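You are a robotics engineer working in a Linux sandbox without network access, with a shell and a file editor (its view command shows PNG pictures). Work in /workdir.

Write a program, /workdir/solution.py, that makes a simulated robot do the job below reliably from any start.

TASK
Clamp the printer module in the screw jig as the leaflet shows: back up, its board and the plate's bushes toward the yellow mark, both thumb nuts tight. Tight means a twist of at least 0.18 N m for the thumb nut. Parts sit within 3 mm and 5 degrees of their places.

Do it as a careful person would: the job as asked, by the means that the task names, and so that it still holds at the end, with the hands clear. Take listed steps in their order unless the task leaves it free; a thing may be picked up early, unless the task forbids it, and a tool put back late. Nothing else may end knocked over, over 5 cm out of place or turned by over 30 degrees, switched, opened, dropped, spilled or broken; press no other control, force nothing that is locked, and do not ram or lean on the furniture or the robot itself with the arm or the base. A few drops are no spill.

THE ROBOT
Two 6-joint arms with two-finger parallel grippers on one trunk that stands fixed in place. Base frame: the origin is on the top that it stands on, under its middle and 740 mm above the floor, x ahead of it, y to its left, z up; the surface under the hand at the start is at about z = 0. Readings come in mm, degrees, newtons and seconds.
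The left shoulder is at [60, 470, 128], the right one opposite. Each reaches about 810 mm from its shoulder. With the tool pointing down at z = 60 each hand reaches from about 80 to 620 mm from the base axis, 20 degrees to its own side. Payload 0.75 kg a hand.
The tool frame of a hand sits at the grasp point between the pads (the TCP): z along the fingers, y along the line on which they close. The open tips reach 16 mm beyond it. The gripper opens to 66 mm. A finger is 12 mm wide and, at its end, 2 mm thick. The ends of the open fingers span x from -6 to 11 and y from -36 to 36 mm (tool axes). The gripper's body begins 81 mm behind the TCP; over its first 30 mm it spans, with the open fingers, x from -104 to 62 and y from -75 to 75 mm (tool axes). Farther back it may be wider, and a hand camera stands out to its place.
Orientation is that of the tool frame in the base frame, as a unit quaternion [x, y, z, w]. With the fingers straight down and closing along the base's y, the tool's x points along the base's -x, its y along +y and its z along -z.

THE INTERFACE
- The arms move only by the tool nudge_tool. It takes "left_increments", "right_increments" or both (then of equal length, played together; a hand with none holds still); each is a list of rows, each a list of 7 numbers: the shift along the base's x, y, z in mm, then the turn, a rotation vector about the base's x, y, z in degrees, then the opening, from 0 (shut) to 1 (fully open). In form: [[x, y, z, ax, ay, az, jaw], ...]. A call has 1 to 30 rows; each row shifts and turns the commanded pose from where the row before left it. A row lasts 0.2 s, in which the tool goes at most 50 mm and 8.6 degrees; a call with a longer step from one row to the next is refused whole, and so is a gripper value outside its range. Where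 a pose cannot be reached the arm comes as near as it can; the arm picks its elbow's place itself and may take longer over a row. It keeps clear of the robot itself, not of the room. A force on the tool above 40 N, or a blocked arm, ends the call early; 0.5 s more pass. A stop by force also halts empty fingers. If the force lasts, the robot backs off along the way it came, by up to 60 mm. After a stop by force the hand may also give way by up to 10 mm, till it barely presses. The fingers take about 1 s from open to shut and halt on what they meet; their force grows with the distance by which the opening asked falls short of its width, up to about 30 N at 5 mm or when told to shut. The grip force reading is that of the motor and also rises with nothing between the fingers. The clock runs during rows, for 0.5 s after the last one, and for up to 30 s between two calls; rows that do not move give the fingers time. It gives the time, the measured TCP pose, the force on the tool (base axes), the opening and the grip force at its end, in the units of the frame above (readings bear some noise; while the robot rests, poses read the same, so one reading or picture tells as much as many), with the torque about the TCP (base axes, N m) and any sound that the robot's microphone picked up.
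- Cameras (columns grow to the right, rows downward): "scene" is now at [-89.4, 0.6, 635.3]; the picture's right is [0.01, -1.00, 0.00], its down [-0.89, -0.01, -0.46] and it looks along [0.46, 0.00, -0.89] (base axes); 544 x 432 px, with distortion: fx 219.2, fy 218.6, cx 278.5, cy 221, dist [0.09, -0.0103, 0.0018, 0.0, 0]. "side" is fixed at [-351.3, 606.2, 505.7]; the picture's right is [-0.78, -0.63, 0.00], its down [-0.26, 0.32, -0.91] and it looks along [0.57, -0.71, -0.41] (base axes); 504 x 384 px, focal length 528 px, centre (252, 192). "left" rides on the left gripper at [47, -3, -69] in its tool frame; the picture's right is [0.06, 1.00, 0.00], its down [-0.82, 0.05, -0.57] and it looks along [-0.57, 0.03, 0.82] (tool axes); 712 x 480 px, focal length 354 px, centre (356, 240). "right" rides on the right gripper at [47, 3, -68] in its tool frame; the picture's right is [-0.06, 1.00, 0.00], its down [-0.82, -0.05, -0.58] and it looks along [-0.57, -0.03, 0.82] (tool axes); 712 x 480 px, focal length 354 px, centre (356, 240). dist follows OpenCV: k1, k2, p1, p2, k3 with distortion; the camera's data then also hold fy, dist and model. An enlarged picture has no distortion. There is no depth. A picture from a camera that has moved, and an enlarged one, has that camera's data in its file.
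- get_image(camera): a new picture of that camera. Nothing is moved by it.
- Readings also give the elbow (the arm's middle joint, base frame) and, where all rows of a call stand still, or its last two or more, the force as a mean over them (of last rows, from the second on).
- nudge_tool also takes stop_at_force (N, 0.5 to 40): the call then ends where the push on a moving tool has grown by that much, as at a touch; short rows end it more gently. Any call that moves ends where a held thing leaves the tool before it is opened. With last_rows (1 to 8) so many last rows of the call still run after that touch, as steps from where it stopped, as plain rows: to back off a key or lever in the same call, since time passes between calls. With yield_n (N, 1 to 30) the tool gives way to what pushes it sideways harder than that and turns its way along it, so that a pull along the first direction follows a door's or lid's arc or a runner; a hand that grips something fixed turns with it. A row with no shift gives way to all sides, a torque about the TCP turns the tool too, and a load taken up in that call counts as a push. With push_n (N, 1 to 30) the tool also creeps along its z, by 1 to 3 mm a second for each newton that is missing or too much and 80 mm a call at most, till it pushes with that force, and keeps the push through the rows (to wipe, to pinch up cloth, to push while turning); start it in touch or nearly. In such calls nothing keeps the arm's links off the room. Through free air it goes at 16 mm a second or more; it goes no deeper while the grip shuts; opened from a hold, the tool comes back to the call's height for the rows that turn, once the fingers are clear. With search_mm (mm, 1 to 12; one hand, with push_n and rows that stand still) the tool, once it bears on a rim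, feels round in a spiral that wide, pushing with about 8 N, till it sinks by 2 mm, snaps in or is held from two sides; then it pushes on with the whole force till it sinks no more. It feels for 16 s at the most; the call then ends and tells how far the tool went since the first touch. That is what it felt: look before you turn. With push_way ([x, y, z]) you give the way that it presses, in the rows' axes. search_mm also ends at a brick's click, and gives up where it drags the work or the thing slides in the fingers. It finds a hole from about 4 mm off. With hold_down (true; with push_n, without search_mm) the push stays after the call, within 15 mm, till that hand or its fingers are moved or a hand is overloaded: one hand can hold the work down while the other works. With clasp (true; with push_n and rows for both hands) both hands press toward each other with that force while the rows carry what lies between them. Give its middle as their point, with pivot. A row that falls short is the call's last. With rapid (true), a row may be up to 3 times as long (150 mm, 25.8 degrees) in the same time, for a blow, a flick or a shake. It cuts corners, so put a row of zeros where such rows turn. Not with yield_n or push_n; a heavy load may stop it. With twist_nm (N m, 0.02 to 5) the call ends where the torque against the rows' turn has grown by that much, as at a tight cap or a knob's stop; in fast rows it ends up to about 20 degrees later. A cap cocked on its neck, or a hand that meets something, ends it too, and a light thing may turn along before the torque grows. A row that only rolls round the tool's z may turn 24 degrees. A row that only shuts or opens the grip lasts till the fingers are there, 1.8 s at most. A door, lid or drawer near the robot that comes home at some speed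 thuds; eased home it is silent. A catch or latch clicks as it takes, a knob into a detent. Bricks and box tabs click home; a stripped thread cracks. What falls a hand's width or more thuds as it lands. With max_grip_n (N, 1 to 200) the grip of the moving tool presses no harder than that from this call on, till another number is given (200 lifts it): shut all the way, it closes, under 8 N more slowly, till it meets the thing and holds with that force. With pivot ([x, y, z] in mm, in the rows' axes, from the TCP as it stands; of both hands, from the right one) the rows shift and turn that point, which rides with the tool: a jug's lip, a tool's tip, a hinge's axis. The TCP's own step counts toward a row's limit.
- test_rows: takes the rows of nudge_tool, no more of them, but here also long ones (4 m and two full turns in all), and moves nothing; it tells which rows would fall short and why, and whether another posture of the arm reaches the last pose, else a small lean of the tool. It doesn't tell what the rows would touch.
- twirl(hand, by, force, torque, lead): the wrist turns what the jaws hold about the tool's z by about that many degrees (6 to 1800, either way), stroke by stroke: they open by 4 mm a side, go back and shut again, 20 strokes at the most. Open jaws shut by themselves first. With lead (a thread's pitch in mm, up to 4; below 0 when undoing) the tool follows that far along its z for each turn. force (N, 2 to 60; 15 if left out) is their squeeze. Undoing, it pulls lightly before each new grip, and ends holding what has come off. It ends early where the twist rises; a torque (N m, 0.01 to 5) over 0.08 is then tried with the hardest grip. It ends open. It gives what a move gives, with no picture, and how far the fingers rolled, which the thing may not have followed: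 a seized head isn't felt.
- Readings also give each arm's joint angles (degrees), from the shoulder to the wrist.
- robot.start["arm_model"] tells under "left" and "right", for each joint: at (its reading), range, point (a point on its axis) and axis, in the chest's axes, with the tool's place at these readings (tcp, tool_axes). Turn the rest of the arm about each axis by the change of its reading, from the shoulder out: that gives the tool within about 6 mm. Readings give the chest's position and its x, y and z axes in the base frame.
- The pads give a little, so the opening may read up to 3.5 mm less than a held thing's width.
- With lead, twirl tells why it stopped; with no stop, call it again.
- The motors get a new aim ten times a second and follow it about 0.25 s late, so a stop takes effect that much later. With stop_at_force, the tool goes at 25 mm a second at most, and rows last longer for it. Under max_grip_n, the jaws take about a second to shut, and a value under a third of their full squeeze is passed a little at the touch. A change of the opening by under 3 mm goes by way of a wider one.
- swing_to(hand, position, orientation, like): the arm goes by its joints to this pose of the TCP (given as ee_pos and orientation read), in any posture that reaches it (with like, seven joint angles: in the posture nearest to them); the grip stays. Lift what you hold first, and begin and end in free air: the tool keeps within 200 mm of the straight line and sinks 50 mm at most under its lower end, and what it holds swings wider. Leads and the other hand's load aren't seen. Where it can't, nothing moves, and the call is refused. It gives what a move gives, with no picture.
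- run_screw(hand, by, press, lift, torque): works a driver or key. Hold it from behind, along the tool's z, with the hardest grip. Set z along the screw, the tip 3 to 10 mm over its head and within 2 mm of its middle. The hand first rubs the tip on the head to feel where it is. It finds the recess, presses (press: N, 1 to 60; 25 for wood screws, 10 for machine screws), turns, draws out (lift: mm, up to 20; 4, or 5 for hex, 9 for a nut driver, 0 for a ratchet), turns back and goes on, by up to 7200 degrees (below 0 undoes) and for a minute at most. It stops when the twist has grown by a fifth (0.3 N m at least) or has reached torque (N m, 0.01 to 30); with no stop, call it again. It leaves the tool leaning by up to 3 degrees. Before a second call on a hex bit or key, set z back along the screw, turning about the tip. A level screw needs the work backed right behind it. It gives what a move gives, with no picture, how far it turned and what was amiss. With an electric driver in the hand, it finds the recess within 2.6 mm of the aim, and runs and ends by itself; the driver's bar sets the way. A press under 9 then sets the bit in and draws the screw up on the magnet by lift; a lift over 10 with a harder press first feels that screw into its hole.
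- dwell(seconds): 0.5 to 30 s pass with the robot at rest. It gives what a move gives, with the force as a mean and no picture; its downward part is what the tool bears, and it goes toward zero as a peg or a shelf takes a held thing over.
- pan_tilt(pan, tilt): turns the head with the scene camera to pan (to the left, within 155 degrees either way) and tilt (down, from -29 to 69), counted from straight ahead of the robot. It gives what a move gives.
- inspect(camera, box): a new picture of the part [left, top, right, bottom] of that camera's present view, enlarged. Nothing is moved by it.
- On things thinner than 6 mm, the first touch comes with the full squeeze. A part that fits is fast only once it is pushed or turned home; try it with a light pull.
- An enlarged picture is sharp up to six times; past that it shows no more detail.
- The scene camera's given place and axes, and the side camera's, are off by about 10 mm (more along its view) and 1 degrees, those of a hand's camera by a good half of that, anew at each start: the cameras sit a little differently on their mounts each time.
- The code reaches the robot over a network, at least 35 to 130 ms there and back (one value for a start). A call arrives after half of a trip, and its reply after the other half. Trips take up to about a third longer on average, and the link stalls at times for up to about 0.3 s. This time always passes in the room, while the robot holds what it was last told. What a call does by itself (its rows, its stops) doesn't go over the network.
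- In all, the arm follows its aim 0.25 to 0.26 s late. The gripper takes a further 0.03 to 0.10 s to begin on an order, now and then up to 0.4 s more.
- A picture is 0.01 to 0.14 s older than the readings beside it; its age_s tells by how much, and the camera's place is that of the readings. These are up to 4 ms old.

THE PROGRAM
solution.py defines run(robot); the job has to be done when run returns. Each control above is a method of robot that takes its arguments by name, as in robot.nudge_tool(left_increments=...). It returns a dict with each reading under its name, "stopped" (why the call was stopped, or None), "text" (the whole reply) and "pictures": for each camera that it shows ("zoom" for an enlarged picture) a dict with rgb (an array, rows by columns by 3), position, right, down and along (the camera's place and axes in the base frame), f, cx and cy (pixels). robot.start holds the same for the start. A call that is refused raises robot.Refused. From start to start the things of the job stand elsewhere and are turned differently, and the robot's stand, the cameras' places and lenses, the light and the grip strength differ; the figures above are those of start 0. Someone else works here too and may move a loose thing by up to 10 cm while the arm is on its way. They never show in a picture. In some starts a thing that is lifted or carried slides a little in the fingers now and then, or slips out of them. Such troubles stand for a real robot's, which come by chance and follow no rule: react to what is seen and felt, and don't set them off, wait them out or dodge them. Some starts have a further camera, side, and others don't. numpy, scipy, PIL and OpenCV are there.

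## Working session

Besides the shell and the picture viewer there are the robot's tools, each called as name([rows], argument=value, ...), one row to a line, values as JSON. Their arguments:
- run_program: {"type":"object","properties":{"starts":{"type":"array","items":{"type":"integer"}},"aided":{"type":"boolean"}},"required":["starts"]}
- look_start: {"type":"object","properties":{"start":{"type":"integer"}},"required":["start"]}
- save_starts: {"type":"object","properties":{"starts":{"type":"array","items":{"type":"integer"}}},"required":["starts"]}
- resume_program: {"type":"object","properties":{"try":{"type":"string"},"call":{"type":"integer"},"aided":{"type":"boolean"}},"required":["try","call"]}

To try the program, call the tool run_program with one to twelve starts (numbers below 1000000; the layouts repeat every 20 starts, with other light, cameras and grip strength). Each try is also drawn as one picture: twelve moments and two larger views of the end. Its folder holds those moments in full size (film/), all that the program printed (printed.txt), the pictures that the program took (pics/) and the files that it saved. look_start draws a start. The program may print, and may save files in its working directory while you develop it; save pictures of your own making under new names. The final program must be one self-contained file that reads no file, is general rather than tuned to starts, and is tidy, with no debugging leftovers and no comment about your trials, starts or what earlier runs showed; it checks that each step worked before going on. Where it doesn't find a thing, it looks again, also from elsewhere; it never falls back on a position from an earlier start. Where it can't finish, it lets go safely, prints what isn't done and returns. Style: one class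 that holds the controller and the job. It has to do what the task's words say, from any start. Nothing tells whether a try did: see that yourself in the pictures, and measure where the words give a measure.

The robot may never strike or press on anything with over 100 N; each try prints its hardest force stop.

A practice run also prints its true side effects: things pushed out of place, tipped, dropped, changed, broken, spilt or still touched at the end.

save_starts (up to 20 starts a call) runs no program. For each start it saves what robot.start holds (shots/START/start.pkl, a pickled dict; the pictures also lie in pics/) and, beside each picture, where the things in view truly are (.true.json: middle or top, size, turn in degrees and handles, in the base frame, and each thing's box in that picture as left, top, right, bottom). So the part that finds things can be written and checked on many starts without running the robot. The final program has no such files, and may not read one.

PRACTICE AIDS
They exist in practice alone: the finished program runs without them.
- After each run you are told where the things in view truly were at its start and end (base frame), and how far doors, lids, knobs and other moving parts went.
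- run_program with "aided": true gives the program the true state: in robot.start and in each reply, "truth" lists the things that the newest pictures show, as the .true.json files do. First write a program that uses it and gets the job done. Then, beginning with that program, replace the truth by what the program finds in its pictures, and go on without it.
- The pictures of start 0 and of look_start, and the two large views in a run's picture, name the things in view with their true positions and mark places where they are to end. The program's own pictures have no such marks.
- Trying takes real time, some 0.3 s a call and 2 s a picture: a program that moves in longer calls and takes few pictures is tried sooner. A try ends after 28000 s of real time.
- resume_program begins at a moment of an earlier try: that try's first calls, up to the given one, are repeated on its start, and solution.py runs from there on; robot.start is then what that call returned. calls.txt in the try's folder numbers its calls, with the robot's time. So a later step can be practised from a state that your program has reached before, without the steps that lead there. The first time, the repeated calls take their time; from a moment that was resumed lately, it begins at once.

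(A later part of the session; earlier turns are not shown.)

View /workdir/w/m.png

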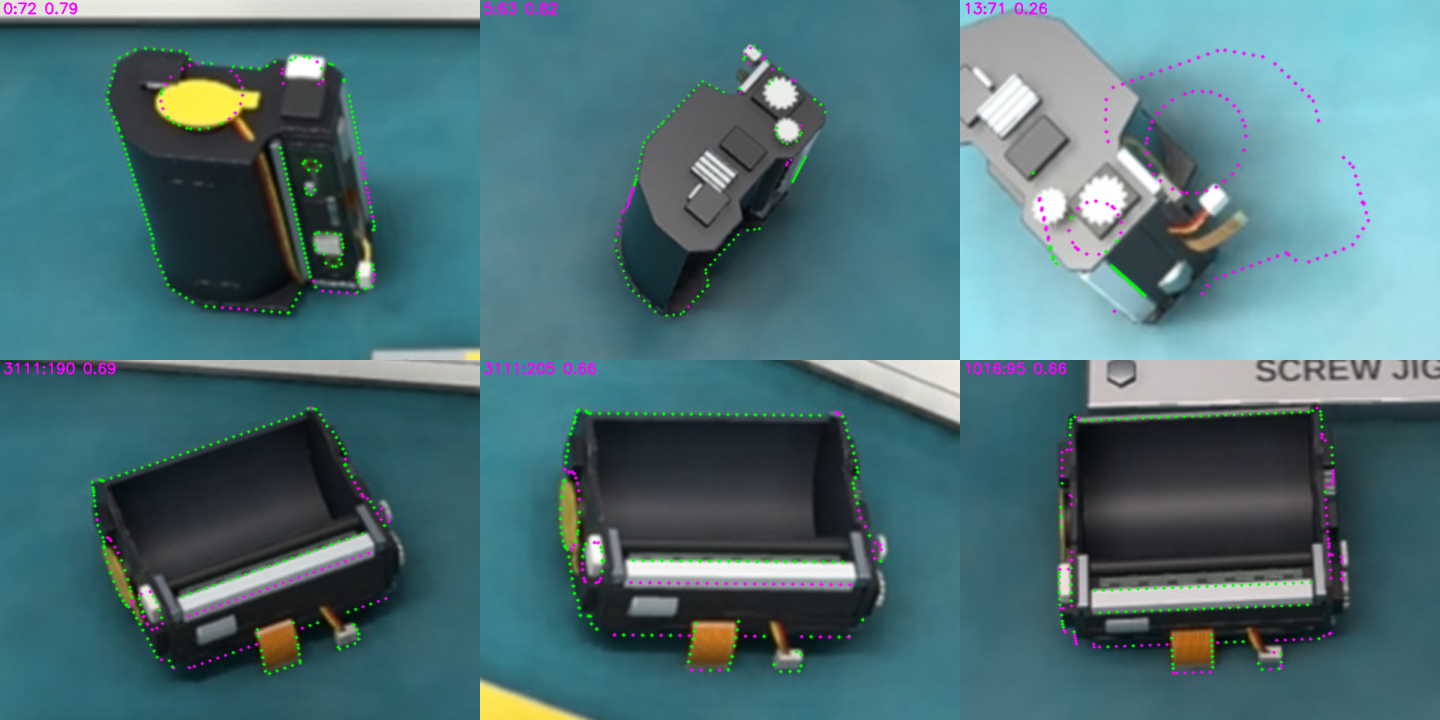

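```bash
cd /workdir; wc -l src/*.py; cat src/a_vis.py
```

```text
   396 src/a_vis.py
     2 src/aim.py
   213 src/b_things.py
   928 src/c_job.py
    18 src/x1.py
    51 src/x2.py
    63 src/x3.py
    14 src/x4.py
    53 src/x5.py
    28 src/x6.py
    62 src/x7.py
    17 src/xr0.py
    10 src/xr1.py
   165 src/z_dev.py
  2020 total
"""Clamps the printer module in the screw jig: nest, module, guide plate, two thumb nuts."""
from contextlib import suppress
from types import SimpleNamespace

import cv2
import numpy as np
from scipy.spatial import ConvexHull
from scipy.spatial.transform import Rotation


# ---------------------------------------------------------------- poses (4 x 4, mm and radians)

def pose(shift=(0, 0, 0), turn=(0, 0, 0)):
    """A pose from a shift and a rotation vector."""
    t = np.eye(4)
    t[:3, :3] = cv2.Rodrigues(np.array(turn, float))[0]
    t[:3, 3] = shift
    return t


def level(x, y, z, yaw=0.0):
    """An upright pose, turned by yaw degrees."""
    return pose((x, y, z), (0, 0, np.radians(yaw)))


def pitched(degrees):
    """A pose that is turned about y."""
    return pose(turn=(0, np.radians(degrees), 0))


def inv(t):
    out = np.eye(4)
    out[:3, :3] = t[:3, :3].T
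    out[:3, 3] = -t[:3, :3].T @ t[:3, 3]
    return out


def twist(t):
    """The shift and the rotation vector of a pose."""
    return np.r_[t[:3, 3], Rotation.from_matrix(t[:3, :3]).as_rotvec()]


def apply(t, points):
    return np.asarray(points, float) @ t[:3, :3].T + t[:3, 3]


def adjoint(t):
    """Carries a small motion from the frame t into the frame that t is given in."""
    out = np.zeros((6, 6))
    out[:3, :3] = out[3:, 3:] = t[:3, :3]
    out[:3, 3:] = np.cross(t[:3, 3], t[:3, :3].T).T
    return out


def spread(mm, degrees):
    """A covariance of a pose from standard deviations, one or three each."""
    return np.diag(np.r_[np.broadcast_to(mm, 3), np.radians(np.broadcast_to(degrees, 3))] ** 2)


# ---------------------------------------------------------------- shapes, made of convex bodies

COLOURS = {"mat": (55, 130, 140), "steel": (185, 190, 195), "brown": (165, 112, 68), "red": (200, 65, 58),
           "yellow": (215, 185, 45), "black": (42, 44, 48), "white": (230, 232, 232), "bore": (105, 80, 15),
           "grey": (105, 110, 114), "brass": (240, 220, 130), "mixed": (0, 0, 0)}
MAT, MIXED = 0, len(COLOURS) - 1


def tint(rgb):
    """Colour as warmth, greenness and lightness, which change little with the light."""
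    rgb = np.asarray(rgb, np.float32)
    r, g, b = rgb[..., 0], rgb[..., 1], rgb[..., 2]
    total = r + g + b + 45
    return np.stack([(r - b) / total, (g - (r + b) / 2) / total, 0.22 * np.log(total)], -1)


TINTS = tint(list(COLOURS.values()))


def box(colour, xs, ys, zs, bevel=0.0, holes=()):
    """A block, with a bevel round its top and upright holes (x, y, radius)."""
    rings = [(0, zs[0]), (0, zs[1] - bevel), (bevel, zs[1])]
    return colour, [(x, y, z) for b, z in rings for x in (min(xs) + b, max(xs) - b)
                    for y in (min(ys) + b, max(ys) - b)], holes


def disc(colour, x, y, radius, zs, bevel=0.0, holes=(), sides=24):
    angles = np.arange(sides) * 2 * np.pi / sides
    rings = [(radius, zs[0]), (radius, zs[1] - bevel), (radius - bevel, zs[1])]
    k = 2 / (1 + np.cos(np.pi / sides))
    return colour, [(x + k * r * np.cos(a), y + k * r * np.sin(a), z) for r, z in rings for a in angles], holes


def bar(colour, xs, profile):
    """A prism along x, from the corners (y, z) of its profile."""
    return colour, [(x, y, z) for x in xs for y, z in profile], ()


def arc(y, z, radius, degrees):
    return [(y + radius * np.cos(a), z + radius * np.sin(a)) for a in np.radians(degrees)]


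def shape(*bodies):
    """The planes, bounds, edges and rims of convex bodies, each given as colour, corners and holes."""
    planes, bounds, edges, rims = [], [], [], []
    for n, (_, corners, holes) in enumerate(bodies):
        hull = ConvexHull(np.unique(np.round(corners, 6), axis=0))
        faces = hull.equations
        planes.append(faces[np.unique(faces.round(3), axis=0, return_index=True)[1]])
        bounds.append(np.c_[np.r_[np.eye(3), -np.eye(3)], np.r_[-hull.max_bound, hull.min_bound]])
        for i, (triangle, beside) in enumerate(zip(hull.simplices, hull.neighbors)):
            for k, j in enumerate(beside):
                if i < j and faces[i, :3] @ faces[j, :3] < 0.99999:
                    edges.append(np.r_[hull.points[np.delete(triangle, k)].ravel(), faces[i, :3], faces[j, :3], n])
        for x, y, radius in holes:
            for z in (hull.min_bound[2], hull.max_bound[2]):
                for a in np.arange(32) * np.pi / 16:
                    c, s = np.cos(a), np.sin(a)
                    rims.append((x + radius * c, y + radius * s, z, -s, c, 0, n, radius * np.pi / 16))
    return SimpleNamespace(planes=planes, bounds=bounds, edges=np.array(edges), rims=np.reshape(rims, (-1, 8)),
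                           colours=np.array([list(COLOURS).index(body[0]) for body in bodies]),
                           corners=np.vstack([body[1] for body in bodies]), holes=[body[2] for body in bodies])


def cast(model, at, rays):
    """Depth and colour of what rays from the camera meet first on a shape that is at this pose."""
    eye, rays = inv(at)[:3, 3], np.float32(at[:3, :3].T @ rays.T)
    nearness, colour = np.full(rays.shape[1], 1e-9, np.float32), np.full(rays.shape[1], MAT)
    for planes, own, holes in zip(model.planes, model.colours, model.holes):
        gaps = planes[:, :3] @ eye + planes[:, 3] + 1e-9
        crossing = np.float32(planes[:, :3] / -gaps[:, None]) @ rays
        enter, leave = crossing[gaps > 0].min(0, initial=1), crossing[gaps < 0].max(0, initial=1e-9)
        hit = (enter > leave) & (enter > nearness)
        for x, y, radius in holes:
            ends = [np.hypot(*((eye[:2] - (x, y))[:, None] + rays[:2, hit] / end[hit])) for end in (enter, leave)]
            hit[hit] = np.maximum(*ends) > radius
        nearness[hit], colour[hit] = enter[hit], own
    return 1 / nearness, colour


# ---------------------------------------------------------------- pictures

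def white_balance(rgb):
    """Gains that take a camera's colour cast out, from how it shows the mat."""
    hue, strength, light = cv2.split(cv2.cvtColor(np.float32(rgb), cv2.COLOR_RGB2HSV))
    mat = (hue > 160) & (hue < 215) & (strength > 0.35) & (light > 40)
    gains = (61, 123, 135) / np.median(rgb[mat], 0) if mat.mean() > 0.05 else np.ones(3)
    return gains / gains.min()


def prepare(picture, gains=1):
    """A picture without distortion, with its tints and the camera's pose as given."""
    rgb = np.minimum(np.float32(picture["rgb"] * gains), 255)
    f, centre = picture["f"], np.array([picture["cx"], picture["cy"]], float)
    if picture.get("dist") is not None:
        lens = np.array([[f, 0, centre[0] - 0.5], [0, picture.get("fy", f), centre[1] - 0.5], [0, 0, 1]])
        ideal = lens.copy()
        ideal[1, 1] = f
        rgb = cv2.undistort(rgb, lens, np.array(picture["dist"], float), None, ideal)
    given = np.eye(4)
    given[:3, :3] = Rotation.from_matrix(np.c_[picture["right"], picture["down"], picture["along"]]).as_matrix()
    given[:3, 3] = picture["position"]
    smooth = cv2.GaussianBlur(rgb, (0, 0), 0.6)
    return SimpleNamespace(rgb=smooth, tints=tint(smooth), f=f, centre=centre - 0.5, given=given,
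                           size=np.array(rgb.shape[1::-1]))


def project(view, points):
    return view.centre + view.f * points[..., :2] / np.maximum(points[..., 2:], 1.0)


def rays_of(view, pixels):
    return np.c_[(pixels - view.centre) / view.f, np.ones(len(pixels))]


def sample(image, pixels):
    pixels = pixels.astype(np.float32)
    return cv2.remap(image, pixels[..., 0], pixels[..., 1], cv2.INTER_LINEAR, borderMode=cv2.BORDER_REPLICATE)


def outline(view, model, at, others=(), step=4.0):
    """Points of a shape, in its own frame, where the view must show a border between two colours.

    others may hide it: each a shape, its pose, and whether that is given in this shape's frame or the camera's."""
    eye = inv(at)[:3, 3]
    e = model.edges
    e = e[np.sum((e[:, :3] - eye) * e[:, 6:9], 1) * np.sum((e[:, :3] - eye) * e[:, 9:12], 1) < 0]
    run = e[:, 3:6] - e[:, :3]
    length = np.linalg.norm(run, axis=1)
    pitch = step * max(apply(at, model.corners)[:, 2].mean(), 40) / view.f
    marks = np.arange(pitch / 2, length.sum(), pitch)
    k = np.searchsorted(np.cumsum(length), marks)
    rims = model.rims[::max(1, int(pitch / model.rims[0, 7]))] if len(model.rims) else model.rims
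    points = np.r_[e[k, 3:6] - run[k] * ((np.cumsum(length)[k] - marks) / length[k])[:, None], rims[:, :3]]
    along = np.r_[run[k] / length[k, None], rims[:, 3:6]]
    own = model.colours[np.r_[e[k, 12], rims[:, 6]].astype(int)]

    seen = apply(at, points)
    pixels = project(view, seen)
    keep = (seen[:, 2] > 15) & np.all((pixels > 4) & (pixels < view.size - 5), 1) & (own != MIXED)
    points, along, own, seen, pixels = points[keep], along[keep], own[keep], seen[keep], pixels[keep]
    normals = (project(view, apply(at, points + 0.05 * along)) - pixels)[:, ::-1] * (1, -1)
    normals /= np.linalg.norm(normals, axis=1)[:, None] + 1e-12

    rays = rays_of(view, (pixels[:, None] + normals[:, None] * np.c_[[-2.5, -0.4, 0.4, 2.5]]).reshape(-1, 2))
    depth, colour = cast(model, at, rays)
    mine = colour != MAT
    for other, there, rides in others:
        d, c = cast(other, at @ there if rides else there, rays)
        mine &= d >= depth
        colour, depth = np.where(d < depth, c, colour), np.minimum(d, depth)
    colour, depth, mine = colour.reshape(-1, 4), depth.reshape(-1, 4), mine.reshape(-1, 4)
    flip = colour[:, 1] != own
    for table in (colour, depth, mine):
        table[flip] = table[flip, ::-1]
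    normals[flip] *= -1
    keep = ((colour[:, 0] == own) & (colour[:, 1] == own) & mine[:, 1] & (colour[:, 2] == colour[:, 3])
            & (colour[:, 2] != own) & (colour[:, 2] != MIXED) & (depth[:, 2] > seen[:, 2] - 2)
            & (depth[:, 1] > seen[:, 2] - 8))
    change = TINTS[colour[keep, 2]] - TINTS[own[keep]]
    return SimpleNamespace(points=points[keep], normals=normals[keep], inside=own[keep], outside=colour[keep, 2],
                           change=change / np.sum(change ** 2, 1)[:, None])


def borders(view, line, at, reach):
    """Where the picture shows each point's border, within reach pixels, and whether it shows one."""
    pixels = project(view, apply(at, line.points))
    half = int(2 * reach) + 8
    offsets = np.arange(-half, half + 1) / 2
    spots = pixels[:, None] + line.normals[:, None] * offsets[:, None]
    sideways = line.normals[:, None, ::-1] * (1, -1)
    rgb = sum(sample(view.rgb, spots + k * sideways) for k in (-1, 0, 1)) / 3
    profile = np.sum(tint(rgb) * line.change[:, None], 2)
    rise = profile[:, 8:] - profile[:, :-8]
    sharp = np.linalg.norm(rgb[:, 2:] - rgb[:, :-2], axis=2)
    before, peak, after = sharp[:, 2:-4], sharp[:, 3:-3], sharp[:, 4:-2]
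    offsets = offsets[4:-4]
    score = np.clip(rise, 0, 0.7) * np.sqrt(peak) * np.exp(-0.5 * (offsets / reach) ** 2)
    score *= (peak >= before) & (peak > after) & (rise > 0.15) & (peak > 4)
    rows, best = np.arange(len(pixels)), score.argmax(1)
    a, b, c = before[rows, best], peak[rows, best], after[rows, best]
    shift = offsets[best] + 0.25 * (a - c) / np.minimum(a - 2 * b + c, -1e-6)
    found = score[rows, best] > 0
    return pixels + line.normals * np.where(found, shift, 0)[:, None], found


def slopes(view, line, at):
    """How far each point's border moves across itself in the picture with each motion of the shape."""
    seen = apply(at, line.points)
    pull = np.c_[line.normals, -np.sum(line.normals * seen[:, :2], 1) / seen[:, 2]]
    pull = pull * (view.f / seen[:, 2:]) @ at[:3, :3]
    return np.c_[pull, np.cross(line.points, pull)]


def fit(view, model, guess, doubt, others):
    """The pose of a shape in the camera's frame that fits the picture's borders, with its information.

    doubt is the covariance of guess in the shape's frame."""
    at, prior = rough(view, model, guess, doubt, others), np.linalg.inv(doubt)
    for span in (6, 4, 2.5):
        line = outline(view, model, at, others, step=6.0 if span > 4 else 4.0)
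        if len(line.points) < 8:
            return SimpleNamespace(at=at, support=0.0, count=0)
        target, found = borders(view, line, at, span)
        for scale in (span / 2, span / 3, span / 5, span / 6):
            miss = np.sum((target - project(view, apply(at, line.points))) * line.normals, 1)
            slope = slopes(view, line, at)
            weight = found / (1 + (miss / scale) ** 2) ** 2 / (3 * scale) ** 2
            info = slope.T * weight @ slope
            step = np.linalg.solve(info + prior, slope.T @ (weight * miss) - prior @ twist(inv(guess) @ at))
            at = at @ pose(step[:3], step[3:])
    good = found & (np.abs(miss) < 1.5)
    share, worth = np.minimum(1, 30 / np.bincount(line.inside)[line.inside]), min(1, 80 / len(good))
    return SimpleNamespace(at=at, info=worth * info, pull=worth * (info + prior) @ twist(inv(guess) @ at),
                           support=np.average(good, weights=share), count=int(good.sum()))


def rough(view, model, guess, doubt, others):
    """The pose, among many drawn from the doubt about guess, that brings the outline nearest to its borders."""
    chance, best, cloud = np.random.default_rng(0), np.zeros(6), 3 * doubt
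    for _ in range(7):
        line = outline(view, model, guess @ pose(best[:3], best[3:]), others, step=9.0)
        if len(line.points) < 8:
            break
        draws = np.r_[[best], chance.multivariate_normal(best, cloud, 700)]
        moved = line.points @ Rotation.from_rotvec(draws[:, 3:]).as_matrix().transpose(0, 2, 1) + draws[:, None, :3]
        pixels = project(view, apply(guess, moved))
        scatter = np.median(np.linalg.norm(pixels - pixels[0], axis=2))
        if scatter < 3:
            break
        gap = np.clip(scatter / 4, 2, 14)
        blurred = cv2.GaussianBlur(view.tints, (0, 0), gap / 2)
        rise = sample(blurred, pixels + gap * line.normals) - sample(blurred, pixels - gap * line.normals)
        far = np.sum(draws @ np.linalg.inv(doubt) * draws, 1)
        order = np.argsort(0.004 * far - np.clip(np.sum(rise * line.change, 2), -0.3, 0.8).mean(1))
        best, cloud = draws[order[0]], np.cov(draws[order[:25]].T) + 0.03 * cloud
    return guess @ pose(best[:3], best[3:])


def stud_top(view, at, middle):
    """Like a fit, for the flat top of a bright stud: an even disc, bordered all round, near this point of a shape."""
    steps, angles = np.arange(-5, 5.1, 0.2), np.arange(24) * np.pi / 12
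    shifts = np.array([(x, y, 0) for x in steps for y in steps if np.hypot(x, y) < 5])
    ring = np.c_[np.cos(angles), np.sin(angles), 0 * angles]
    core, inside, outside = [sample(view.rgb, project(view, apply(at, middle + shifts[:, None] + radius * ring)))
                             for radius in (0.6, 1.4, 2.4)]
    uneven = np.linalg.norm(inside - core.mean(1, keepdims=True), axis=2).mean(1)
    score = np.log(np.linalg.norm(outside - inside, axis=2) + 1).mean(1) - np.log(uneven + 10)
    best, ray = shifts[score.argmax()], middle - inv(at)[:3, 3]
    rival = score[np.linalg.norm(shifts - best, axis=1) > 1.5].max()
    slope = np.c_[np.eye(2), -ray[:2] / ray[2]] @ adjoint(pose(-middle))[:3]
    return SimpleNamespace(info=slope.T @ slope / 0.2 ** 2, pull=slope.T @ best[:2] / 0.2 ** 2,
                           good=score.max() > max(rival + 0.15, 0.9))


def colours_in(rgb, shown=True):
    """For each colour, where a picture shows it."""
    hue, strength, light = cv2.split(cv2.cvtColor(rgb, cv2.COLOR_RGB2HSV))
    mat = shown & (hue > 150) & (hue < 215) & (strength > 0.12)
    usual = np.median(light[mat]) if mat.any() else 128
    masks = {"mat": mat & ((strength > 0.4) | (light > 0.9 * usual)),
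             "white": (strength < 0.25) & (light > 0.9 * usual),
             "black": (strength < 0.45) & (light < 0.9 * usual),
             "red": ((hue > 340) | (hue < 14)) & (strength > 0.3),
             "brown": (hue > 14) & (hue < 42) & (strength > 0.2),
             "yellow": (hue > 42) & (hue < 90) & (strength > 0.2) & (light > 0.6 * usual)}
    glare = ((hue > 35) & (hue < 150) & (strength > 0.03) | (strength < 0.1) & (light > 243)) & (light > 1.1 * usual)
    masks["brass"] = masks["yellow"] | glare
    return {colour: (mask & shown).astype(np.float32) for colour, mask in masks.items()}


def matches(view, camera, model, spot, attitudes, floor):
    """For each attitude, the pose near the spot in which a shape's colours cover the view's best; the best first."""
    middle = (model.corners.min(0) + model.corners.max(0)) / 2
    radius = np.linalg.norm(model.corners - middle, axis=1).max()
    seen, half = apply(inv(camera), spot), 30 + int(30 * min(1, 50 / radius))
    cell = view.f * radius / seen[2] / 29
    grid = project(view, seen) + cell * np.dstack(np.mgrid[-half:half + 1, -half:half + 1][::-1])
    masks = {colour: sample(cv2.GaussianBlur(mask, (0, 0), cell / 3), grid)
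             for colour, mask in colours_in(view.rgb).items()}
    masks["steel"], masks["mixed"] = masks["white"], (1 - masks["mat"]) / 2
    merits = {n: 1.5 * masks.get(colour, masks["mixed"]) - 0.5 * masks["mat"] - 0.5
              for n, colour in enumerate(COLOURS) if n in model.colours}

    def stand(attitude, pixel):
        ray = camera[:3, :3] @ rays_of(view, pixel[None])[0]
        height = floor + model.corners[:, 2].min() - apply(attitude, model.corners - middle)[:, 2].min()
        return pose(camera[:3, 3] + ray * (height - camera[2, 3]) / ray[2]) @ attitude @ pose(-middle)

    rays, found = rays_of(view, grid[half - 30:half + 31, half - 30:half + 31].reshape(-1, 2)), []
    for attitude in attitudes:
        stencil = cast(model, inv(camera) @ stand(attitude, grid[half, half]), rays)[1].reshape(61, 61)
        score = sum(cv2.matchTemplate(merit, np.float32(stencil == n), cv2.TM_CCORR) for n, merit in merits.items())
        _, best, _, (column, row) = cv2.minMaxLoc(score)
        found.append((best, stand(attitude, grid[row + 30, column + 30])))
    return [at for best, at in sorted(found, key=lambda entry: -entry[0]) if best > 0]


GRID = 3.0
TABLE = np.stack(np.meshgrid(np.arange(-60, 660, GRID), np.arange(-600, 600, GRID), indexing="ij"), -1)


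def table_colours(view, camera):
    """For each colour, the points of the table's grid where the view shows it."""
    seen = apply(inv(camera), np.dstack([TABLE, np.full(TABLE.shape[:2], 10.0)]))
    pixels = project(view, seen)
    return colours_in(sample(view.rgb, pixels),
                      (seen[..., 2] > 20) & np.all((pixels > 0) & (pixels < view.size - 1), 2))


def mat_edge(view, camera, side):
    """How far to one side the mat is seen to go; beyond that a wall may stand."""
    ys = np.arange(300, 800, 5)
    seen = apply(inv(camera), [[(x, side * y, 0) for y in ys] for x in range(200, 480, 5)])
    hue, strength, _ = cv2.split(cv2.cvtColor(sample(view.rgb, project(view, seen)), cv2.COLOR_RGB2HSV))
    strength *= (hue > 150) & (hue < 215)
    return ys[np.mean(strength > 0.7 * np.percentile(strength, 92), 0) > 0.1].max(initial=0)


def patches(masks, colour, size, front=False):
    """Middles and turns of patches of this colour and size with mat round them, or in front, the likeliest first."""
    apart = (masks["mat"] + 1 - masks[colour]) / 2
    half = int(np.hypot(*size) / 2 / GRID) + 7
    offsets = GRID * np.dstack(np.mgrid[-half:half + 1, -half:half + 1])
    turns, scores = np.arange(-30, 31, 2) if front else np.arange(-90, 90, 6) if size[0] != size[1] else [0], []
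    for turn in turns:
        local = offsets @ level(0, 0, 0, turn)[:2, :2]
        beyond = np.max(np.abs(local) - np.array(size) / 2, 2)
        core, ring = beyond < 0, (beyond > 7) & (beyond < 19) & ((local[..., 0] < -size[0] / 2) | (not front))
        scores.append(cv2.filter2D(masks[colour], -1, core / core.sum(), borderType=cv2.BORDER_CONSTANT)
                      * cv2.filter2D(apart, -1, ring / ring.sum(), borderType=cv2.BORDER_CONSTANT) ** 2)
    score, found = np.max(scores, 0), []
    while len(found) < 4 and score.max() > 0.08:
        cell = np.unravel_index(score.argmax(), score.shape)
        found.append((*TABLE[cell], turns[np.argmax([s[cell] for s in scores])]))
        score[np.linalg.norm(TABLE - TABLE[cell], axis=2) < size[0]] = 0
    return found
```

```bash
cd /workdir; cat src/b_things.py
```

```text
# ---------------------------------------------------------------- the things (z up from the foot, y toward the mark)

SIDES = (-1, 1)
STUD = 58.0
BED, POST_TOP, PLATE_TOP, STUD_TOP, HANDLE_TOP = 12.0, 49.5, 55.5, 62.0, 71.5

JIG = shape(
    box("steel", (-89.4, 89.4), (-59.45, 59.45), (11.3, 11.5)),
    box("yellow", (-65.1, 65.1), (44.4, 57.5), (12.7, 12.8)),
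    box("mixed", (-65.1, 65.1), (57.5, 60), (11, 12.8)),
    *[("grey", [(80 * s + 4.5 * np.sin(a), 50 * r + 4.5 * np.cos(a), z) for a in np.arange(6) * np.pi / 3
                for z in (BED, 14.3)], ()) for s in SIDES for r in SIDES],
    *[disc("grey", STUD * s, 0, 6.05, (BED, 44)) for s in SIDES],
    *[disc("mixed", STUD * s, 0, radius, zs, sides=12) for s in SIDES
      for radius, zs in ((6.05, (44, POST_TOP)), (3, (POST_TOP, STUD_TOP)))])

NEST = shape(
    box("brown", (-70, 70), (-34.85, 34.85), (0, 4.5), holes=[(STUD * s, 0, 6.9) for s in SIDES]),
    *[box("brown", (37.5 * s, 49.8 * s), (-34.85, 34.85), (4.5, 20.3), 1.7) for s in SIDES],
    *[box("brown", (24 * s, 39.5 * s), (31.2 * r, 34.85 * r), (4.5, 20.3), 1.5) for s in SIDES for r in SIDES])

CHEEK = [(-20, 3.5), (-27.7, 7.3), (-27.9, 15.9), (-21.7, 27.1), (-13, 32), (10.9, 32), (12.8, 25), (14, 3.5)]
CHASSIS = (
    bar("black", (-31, 31), arc(-5.9, 10.5, 21.7, range(40, 191, 10))),
    *[bar("black", (31 * s, 32.9 * s), CHEEK) for s in SIDES],
    box("black", (-28.4, 31.1), (12, 29.1), (4, 22.6)),
    box("black", (-35.9, -31.2), (16.1, 25.9), (9, 19.1)),
    box("steel", (-28.8, 28.8), (13.7, 15.7), (23.3, 23.8)),
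    box("steel", (30.6, 34.3), (16.5, 27.3), (20.7, 23.4)),
    *[disc("yellow", 21 * s, 22.5, 2.2, (22.7, 22.8), sides=16) for s in SIDES],
    bar("yellow", (-35.8, -35.5), arc(-4, 15.1, 10, range(0, 360, 20))),
    box("white", (8, 13.9), (19.6, 26), (22.8, 25.3)),
    box("white", (-13.4, -10), (20, 22.2), (23.6, 23.9)),
    box("white", (14.1, 19.9), (31, 34), (26.5, 30.9)),
    bar("brown", (-8.2, 2.1), [(28.5, 14), (33.1, 23.8), (34.4, 30.1)]),
    *[box("mixed", *sizes) for sizes in (
        ((-30.5, 30.5), (9.5, 13), (22, 26)), ((-31.2, -28.4), (12, 28.2), (4, 22.3)),
        ((31.1, 36), (16, 27), (8, 18)), ((11, 17), (28.5, 33), (19, 27)))])
MODULE = shape(*CHASSIS, *[box("mixed", *sizes) for sizes in (       # its front is in the shade
    ((-35.4, 35.5), (-20, 29), (0, 8.5)), ((-33, 33), (-27.5, -18), (0, 6)), ((-35, 35.5), (-20, 11), (8, 19)))])
TOPPLED_MODULE = shape(
    *CHASSIS,
    *[bar("black", (31 * s, 32.9 * s), lobe) for s in SIDES for lobe in (
        [(-27.9, 8), (-27.9, 4), (-23, 0), (-11.5, 0), (-9, 3.5), (-9, 8)],
        [(8, 3.5), (12, 0.3), (25, 0.3), (28.5, 3.5), (28.5, 21), (12, 21)])],
    box("black", (-31, 31), (-27, -24), (4.2, 8)), box("black", (-35.4, 35.4), (-19, -9.5), (5, 13)),
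    box("steel", (-28, 28), (21.5, 26.5), (1.5, 4)),
    *[bar("white", xs, arc(*gear, range(0, 360, 30))) for xs, gear in (
        ((-36, -33.3), (19, 6, 5)), ((33, 36), (16, 6, 3.2)), ((35, 36.1), (23, 14, 4.4)))],
    *[box("mixed", (29 * s, 31 * s), (12, 28), (0, 4)) for s in SIDES])

PLATE = shape(
    box("red", (-70, 70), (-16, 31), (0, 6.1), holes=[(STUD * s, 0, 3.5) for s in SIDES]),
    box("black", (-15.6, 15.6), (-6.6, 6.6), (7.1, 22), 1.2),
    box("mixed", (-15.6, 15.6), (-6.6, 6.6), (6.1, 7.1)),
    *[disc("steel", 21 * s, 22.55, 5, (9.9, 10)) for s in SIDES],
    *[disc("mixed", 21 * s, 22.55, 4.9, (6.1, 9.9), sides=12) for s in SIDES])

KNOB = disc("brass", 0, 0, 13.9, (5.5, 16), 0.3, sides=32), disc("bore", 0, 0, 3.3, (16, 16.1))
NUT = shape(*KNOB, disc("mixed", 0, 0, 7, (0, 5.5), sides=12))       # its boss is in the knob's shade
TOPPLED_NUT = shape(*KNOB, disc("brass", 0, 0, 7, (0.1, 5.5)), disc("bore", 0, 0, 3.3, (0, 0.1)))

LEAFLET = shape(("white", [(x, y, z) for x, z in ((-10, 0), (115, 270), (190, 0)) for y in (-220, 220)], ()))
ROBOT = shape(("black", [(x - 0.15 * z, y, z) for x, y, z in disc("black", 0, 0, 48, (0, 600), sides=12)[1]], ()),
              *[disc("black", 60, 470 * s, 105, (0, 130), sides=12) for s in SIDES])

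HAND = shape(box("black", (-25, 25), (-60, 60), (-81, -40)), box("black", (20, 62), (-20, 20), (-81, -55)),
             box("black", (-30, 30), (-75, 75), (-240, -81)), box("black", (-104, 62), (-40, 40), (-240, -81)))

DOWN = pitched(180)
TIP = np.array([3.4, 0, 16])


def fingers(width):
    """The fingers in the tool's frame at this opening."""
    wedge = ([(x, y, 16) for x in (-1.5, 8.4) for y in (-0.1, 1.67)]
             + [(x, y, -30) for x in (-18.2, 17.4) for y in (4.55, 22.4)])
    root = [(x, y, -24) for x in (-17, 17) for y in (3, 21)] + [(x, y, -55) for x in (-28, 30) for y in (6, 34)]
    return shape(*[(colour, [(x, s * (width / 2 + y), z) for x, y, z in corners], ())
                   for s in SIDES for colour, corners in (("black", wedge), ("mixed", root))])


def hand_points(width):
    """Points on the outside of the hand, in the tool's frame, at this opening."""
    tips = [(TIP[0] + x * (5 + 0.28 * up) - 0.08 * up, s * (width / 2 + y), 16 - up) for up in range(0, 71, 7)
            for x in (-1, 0, 1) for y in (0.1 * up, 1.7 + 0.45 * up) for s in SIDES]
    body = [(x, y, z) for x in (-104, -60, -20, 20, 62) for y in (-75, -35, 0, 35, 75) for z in (-81, -135)
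            if abs(y) < 40 or abs(x) < 30]
    return np.array(tips + body + [(60, 0, -55), (0, 0, -240)])


def gap_to(model, points):
    """About how far the nearest of these points, in a shape's frame, is from it."""
    hulls = map(np.vstack, zip(model.planes, model.bounds))
    return min((planes[:, :3] @ points.T + planes[:, 3:]).max(0).min() for planes in hulls)


def vagueness(view, at, others):
    """How vaguely, in mm, a view would place the studs of a jig that is at this pose behind other shapes."""
    slope = slopes(view, outline(view, JIG, at, others, step=12), at) / 3
    doubt = np.linalg.inv(slope.T @ slope + np.linalg.inv(spread((5, 5, 3), (0.7, 0.7, 2))))
    return np.sqrt(doubt[0, 0] + doubt[1, 1] + doubt[5, 5] * STUD ** 2)


def grasps(tips, turns, leans, cost=0.0):
    """Poses of the tool on a thing, each with its cost: tips at a point, turned, leaning about the closing line."""
    return [(level(*tip, turn) @ DOWN @ pitched(lean) @ pose(-TIP), cost + abs(lean) / 10)
            for tip in tips for turn in turns for lean in leans]


def in_line(first, second):
    """Whether nuts at these poses in a camera's frame would show as one."""
    a, b = apply(first, (0, 0, 10)), apply(second, (0, 0, 10))
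    return np.linalg.norm(np.cross(a, b)) < 14 * np.linalg.norm(a)


def lying(kind, attitude):
    """The pose of a thing that touches the table in this attitude."""
    return raised(attitude, -apply(attitude, kind.toppled.corners)[:, 2].min())


def tippers(kind, attitude):
    """Grasps across the middle of a thing that is pitched into this attitude, upright or leaning the same way."""
    return [(pose(kind.middle) @ inv(attitude) @ pitched(lean) @ DOWN @ level(0, 0, depth, turn) @ pose(-TIP), cost)
            for lean in (0, 20, 37, 44) for depth, shallow in ((5, 0), (1.5, 0.5))
            for turn, cost in ((0, shallow), (180, shallow + 1))]


def attitudes(tilts, step, ways=(0,)):
    """For each tilt, attitudes that are turned in steps of so many degrees and tilted toward each of these ways."""
    return [[level(0, 0, 0, yaw) @ pitched(tilt) @ level(0, 0, 0, way) for yaw in range(0, 360, step)
             for way in ways[:None if tilt % 180 else 1]] for tilt in tilts]


UPRIGHT = attitudes([0], 10)
TUMBLED = attitudes((0, 15, 35, 60, 90, 135, 180), 15, range(0, 360, 45))

# model and toppled: its shape when upright and when not; rests and tumbles: its attitudes on the flat and elsewhere;
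# colour and size: its patch in a picture from above; width and opening: of the fingers on it and on the way to it;
# grasps: for putting it in place; lifts: further ones, for only moving it; slant: of the fingers' way down to it;
# middle and ways: about which point and toward which sides a hand can tip it;
# places: in the jig; entry: how far above its place it first may touch.
KINDS = {
    "jig": SimpleNamespace(model=JIG, rests=UPRIGHT, colour="white", size=(180, 120)),
    "nest": SimpleNamespace(
        model=NEST, toppled=NEST, rests=UPRIGHT, tumbles=TUMBLED, colour="brown", size=(140, 70),
        width=11.5, opening=32, slant=0, ways=(),
        grasps=[grasp for s in SIDES for r in SIDES for lean in (0, 6, 12)
                for grasp in grasps([(43.7 * s, (18.2 - lean / 3) * r, 10)], [90 * r], [lean])],
        lifts=grasps([(43.7 * s, 0, 9) for s in SIDES], (90, -90), (0, 15, -15, 28, -28)),
        places=[level(0, 0, BED), level(0, 0, BED, 180)], entry=POST_TOP - BED),
    "module": SimpleNamespace(
        model=MODULE, toppled=TOPPLED_MODULE, rests=attitudes((0, 90, -90, 180), 10), tumbles=TUMBLED,
        colour="black", size=(64, 64), width=58, opening=66, slant=0.17, middle=(0, 1.5, 15), ways=(0, 180),
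        grasps=grasps([(0, 2.3, 9)], (0, 180), (0, 10, -10, 20, -20, 28, -28)), lifts=[],
        places=[level(0, 0, BED + 4.5)], entry=16),
    "plate": SimpleNamespace(
        model=PLATE, toppled=PLATE, rests=UPRIGHT, tumbles=TUMBLED, colour="red", size=(140, 47),
        width=30.5, opening=52, slant=0, ways=(),
        grasps=[grasp for turn, cost in ((90, 0), (-90, 1.5))
                for grasp in grasps([(0, 0, 10)], [turn], (0, 10, -10, 20, -20), cost)], lifts=[],
        places=[level(0, 0, POST_TOP)], entry=STUD_TOP - POST_TOP),
    "nut": SimpleNamespace(
        model=NUT, toppled=TOPPLED_NUT, rests=attitudes((0, 180), 360) + attitudes([90], 10),
        tumbles=attitudes((5, 35, 60, 90, 120, 150, 175), 20), colour="brass", size=(26, 26),
        width=27, opening=48, slant=0, middle=(0, 0, 10.7), ways=range(0, 360, 15),
        grasps=[(level(0, 0, 20, turn) @ DOWN, 0) for turn in range(0, 360, 30)],
        lifts=grasps([(0, 0, 6)], range(0, 360, 30), (15, -15, 28, -28)),
        places=[level(STUD * s, 0, PLATE_TOP) for s in SIDES], entry=STUD_TOP - PLATE_TOP),
}


# ---------------------------------------------------------------- the arm's joints

JOINTS = [0, 1, 3, 4, 5, 6]


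def chain(arm, angles):
    """The tool's pose at these joint angles, and how it moves in its own frame with each joint."""
    at, slope = np.eye(4), np.zeros((6, 6))
    for j, (point, axis) in enumerate(zip(arm.points, arm.axes)):
        slope[:3, j], slope[3:, j] = at[:3, :3] @ point + at[:3, 3], at[:3, :3] @ axis
        turn = pose(turn=axis * (angles[j] - arm.rest[j]))
        turn[:3, 3] = point - turn[:3, :3] @ point
        at = at @ turn
    at = at @ arm.tool
    slope[:3] = np.cross(slope[3:].T, at[:3, 3] - slope[:3].T).T
    return at, np.r_[at[:3, :3].T @ slope[:3], at[:3, :3].T @ slope[3:]]


def joint(arm, angles, n):
    """Where one of the arm's joints is at these angles."""
    return apply(chain(arm, np.r_[angles[:n], arm.rest[n:]])[0] @ inv(arm.tool), arm.points[n])


def solve(arm, target, angles):
    """Joint angles near these that bring the tool to the target, or None if there are none."""
    for _ in range(25):
        at, slope = chain(arm, angles)
        miss = twist(inv(at) @ target)
        if np.abs(miss).max() < 1e-5:
            return (angles + np.pi) % (2 * np.pi) - np.pi
        step = np.linalg.lstsq(slope, miss, rcond=None)[0]
        angles = angles + step / max(1, np.abs(step[:5]).max() / 0.4)
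        angles[2] = max(angles[2], 0.25)
    return None


def raised(at, up, across=(0, 0)):
    """A pose after a shift along the base's axes."""
    return pose((*across, up)) @ at
```

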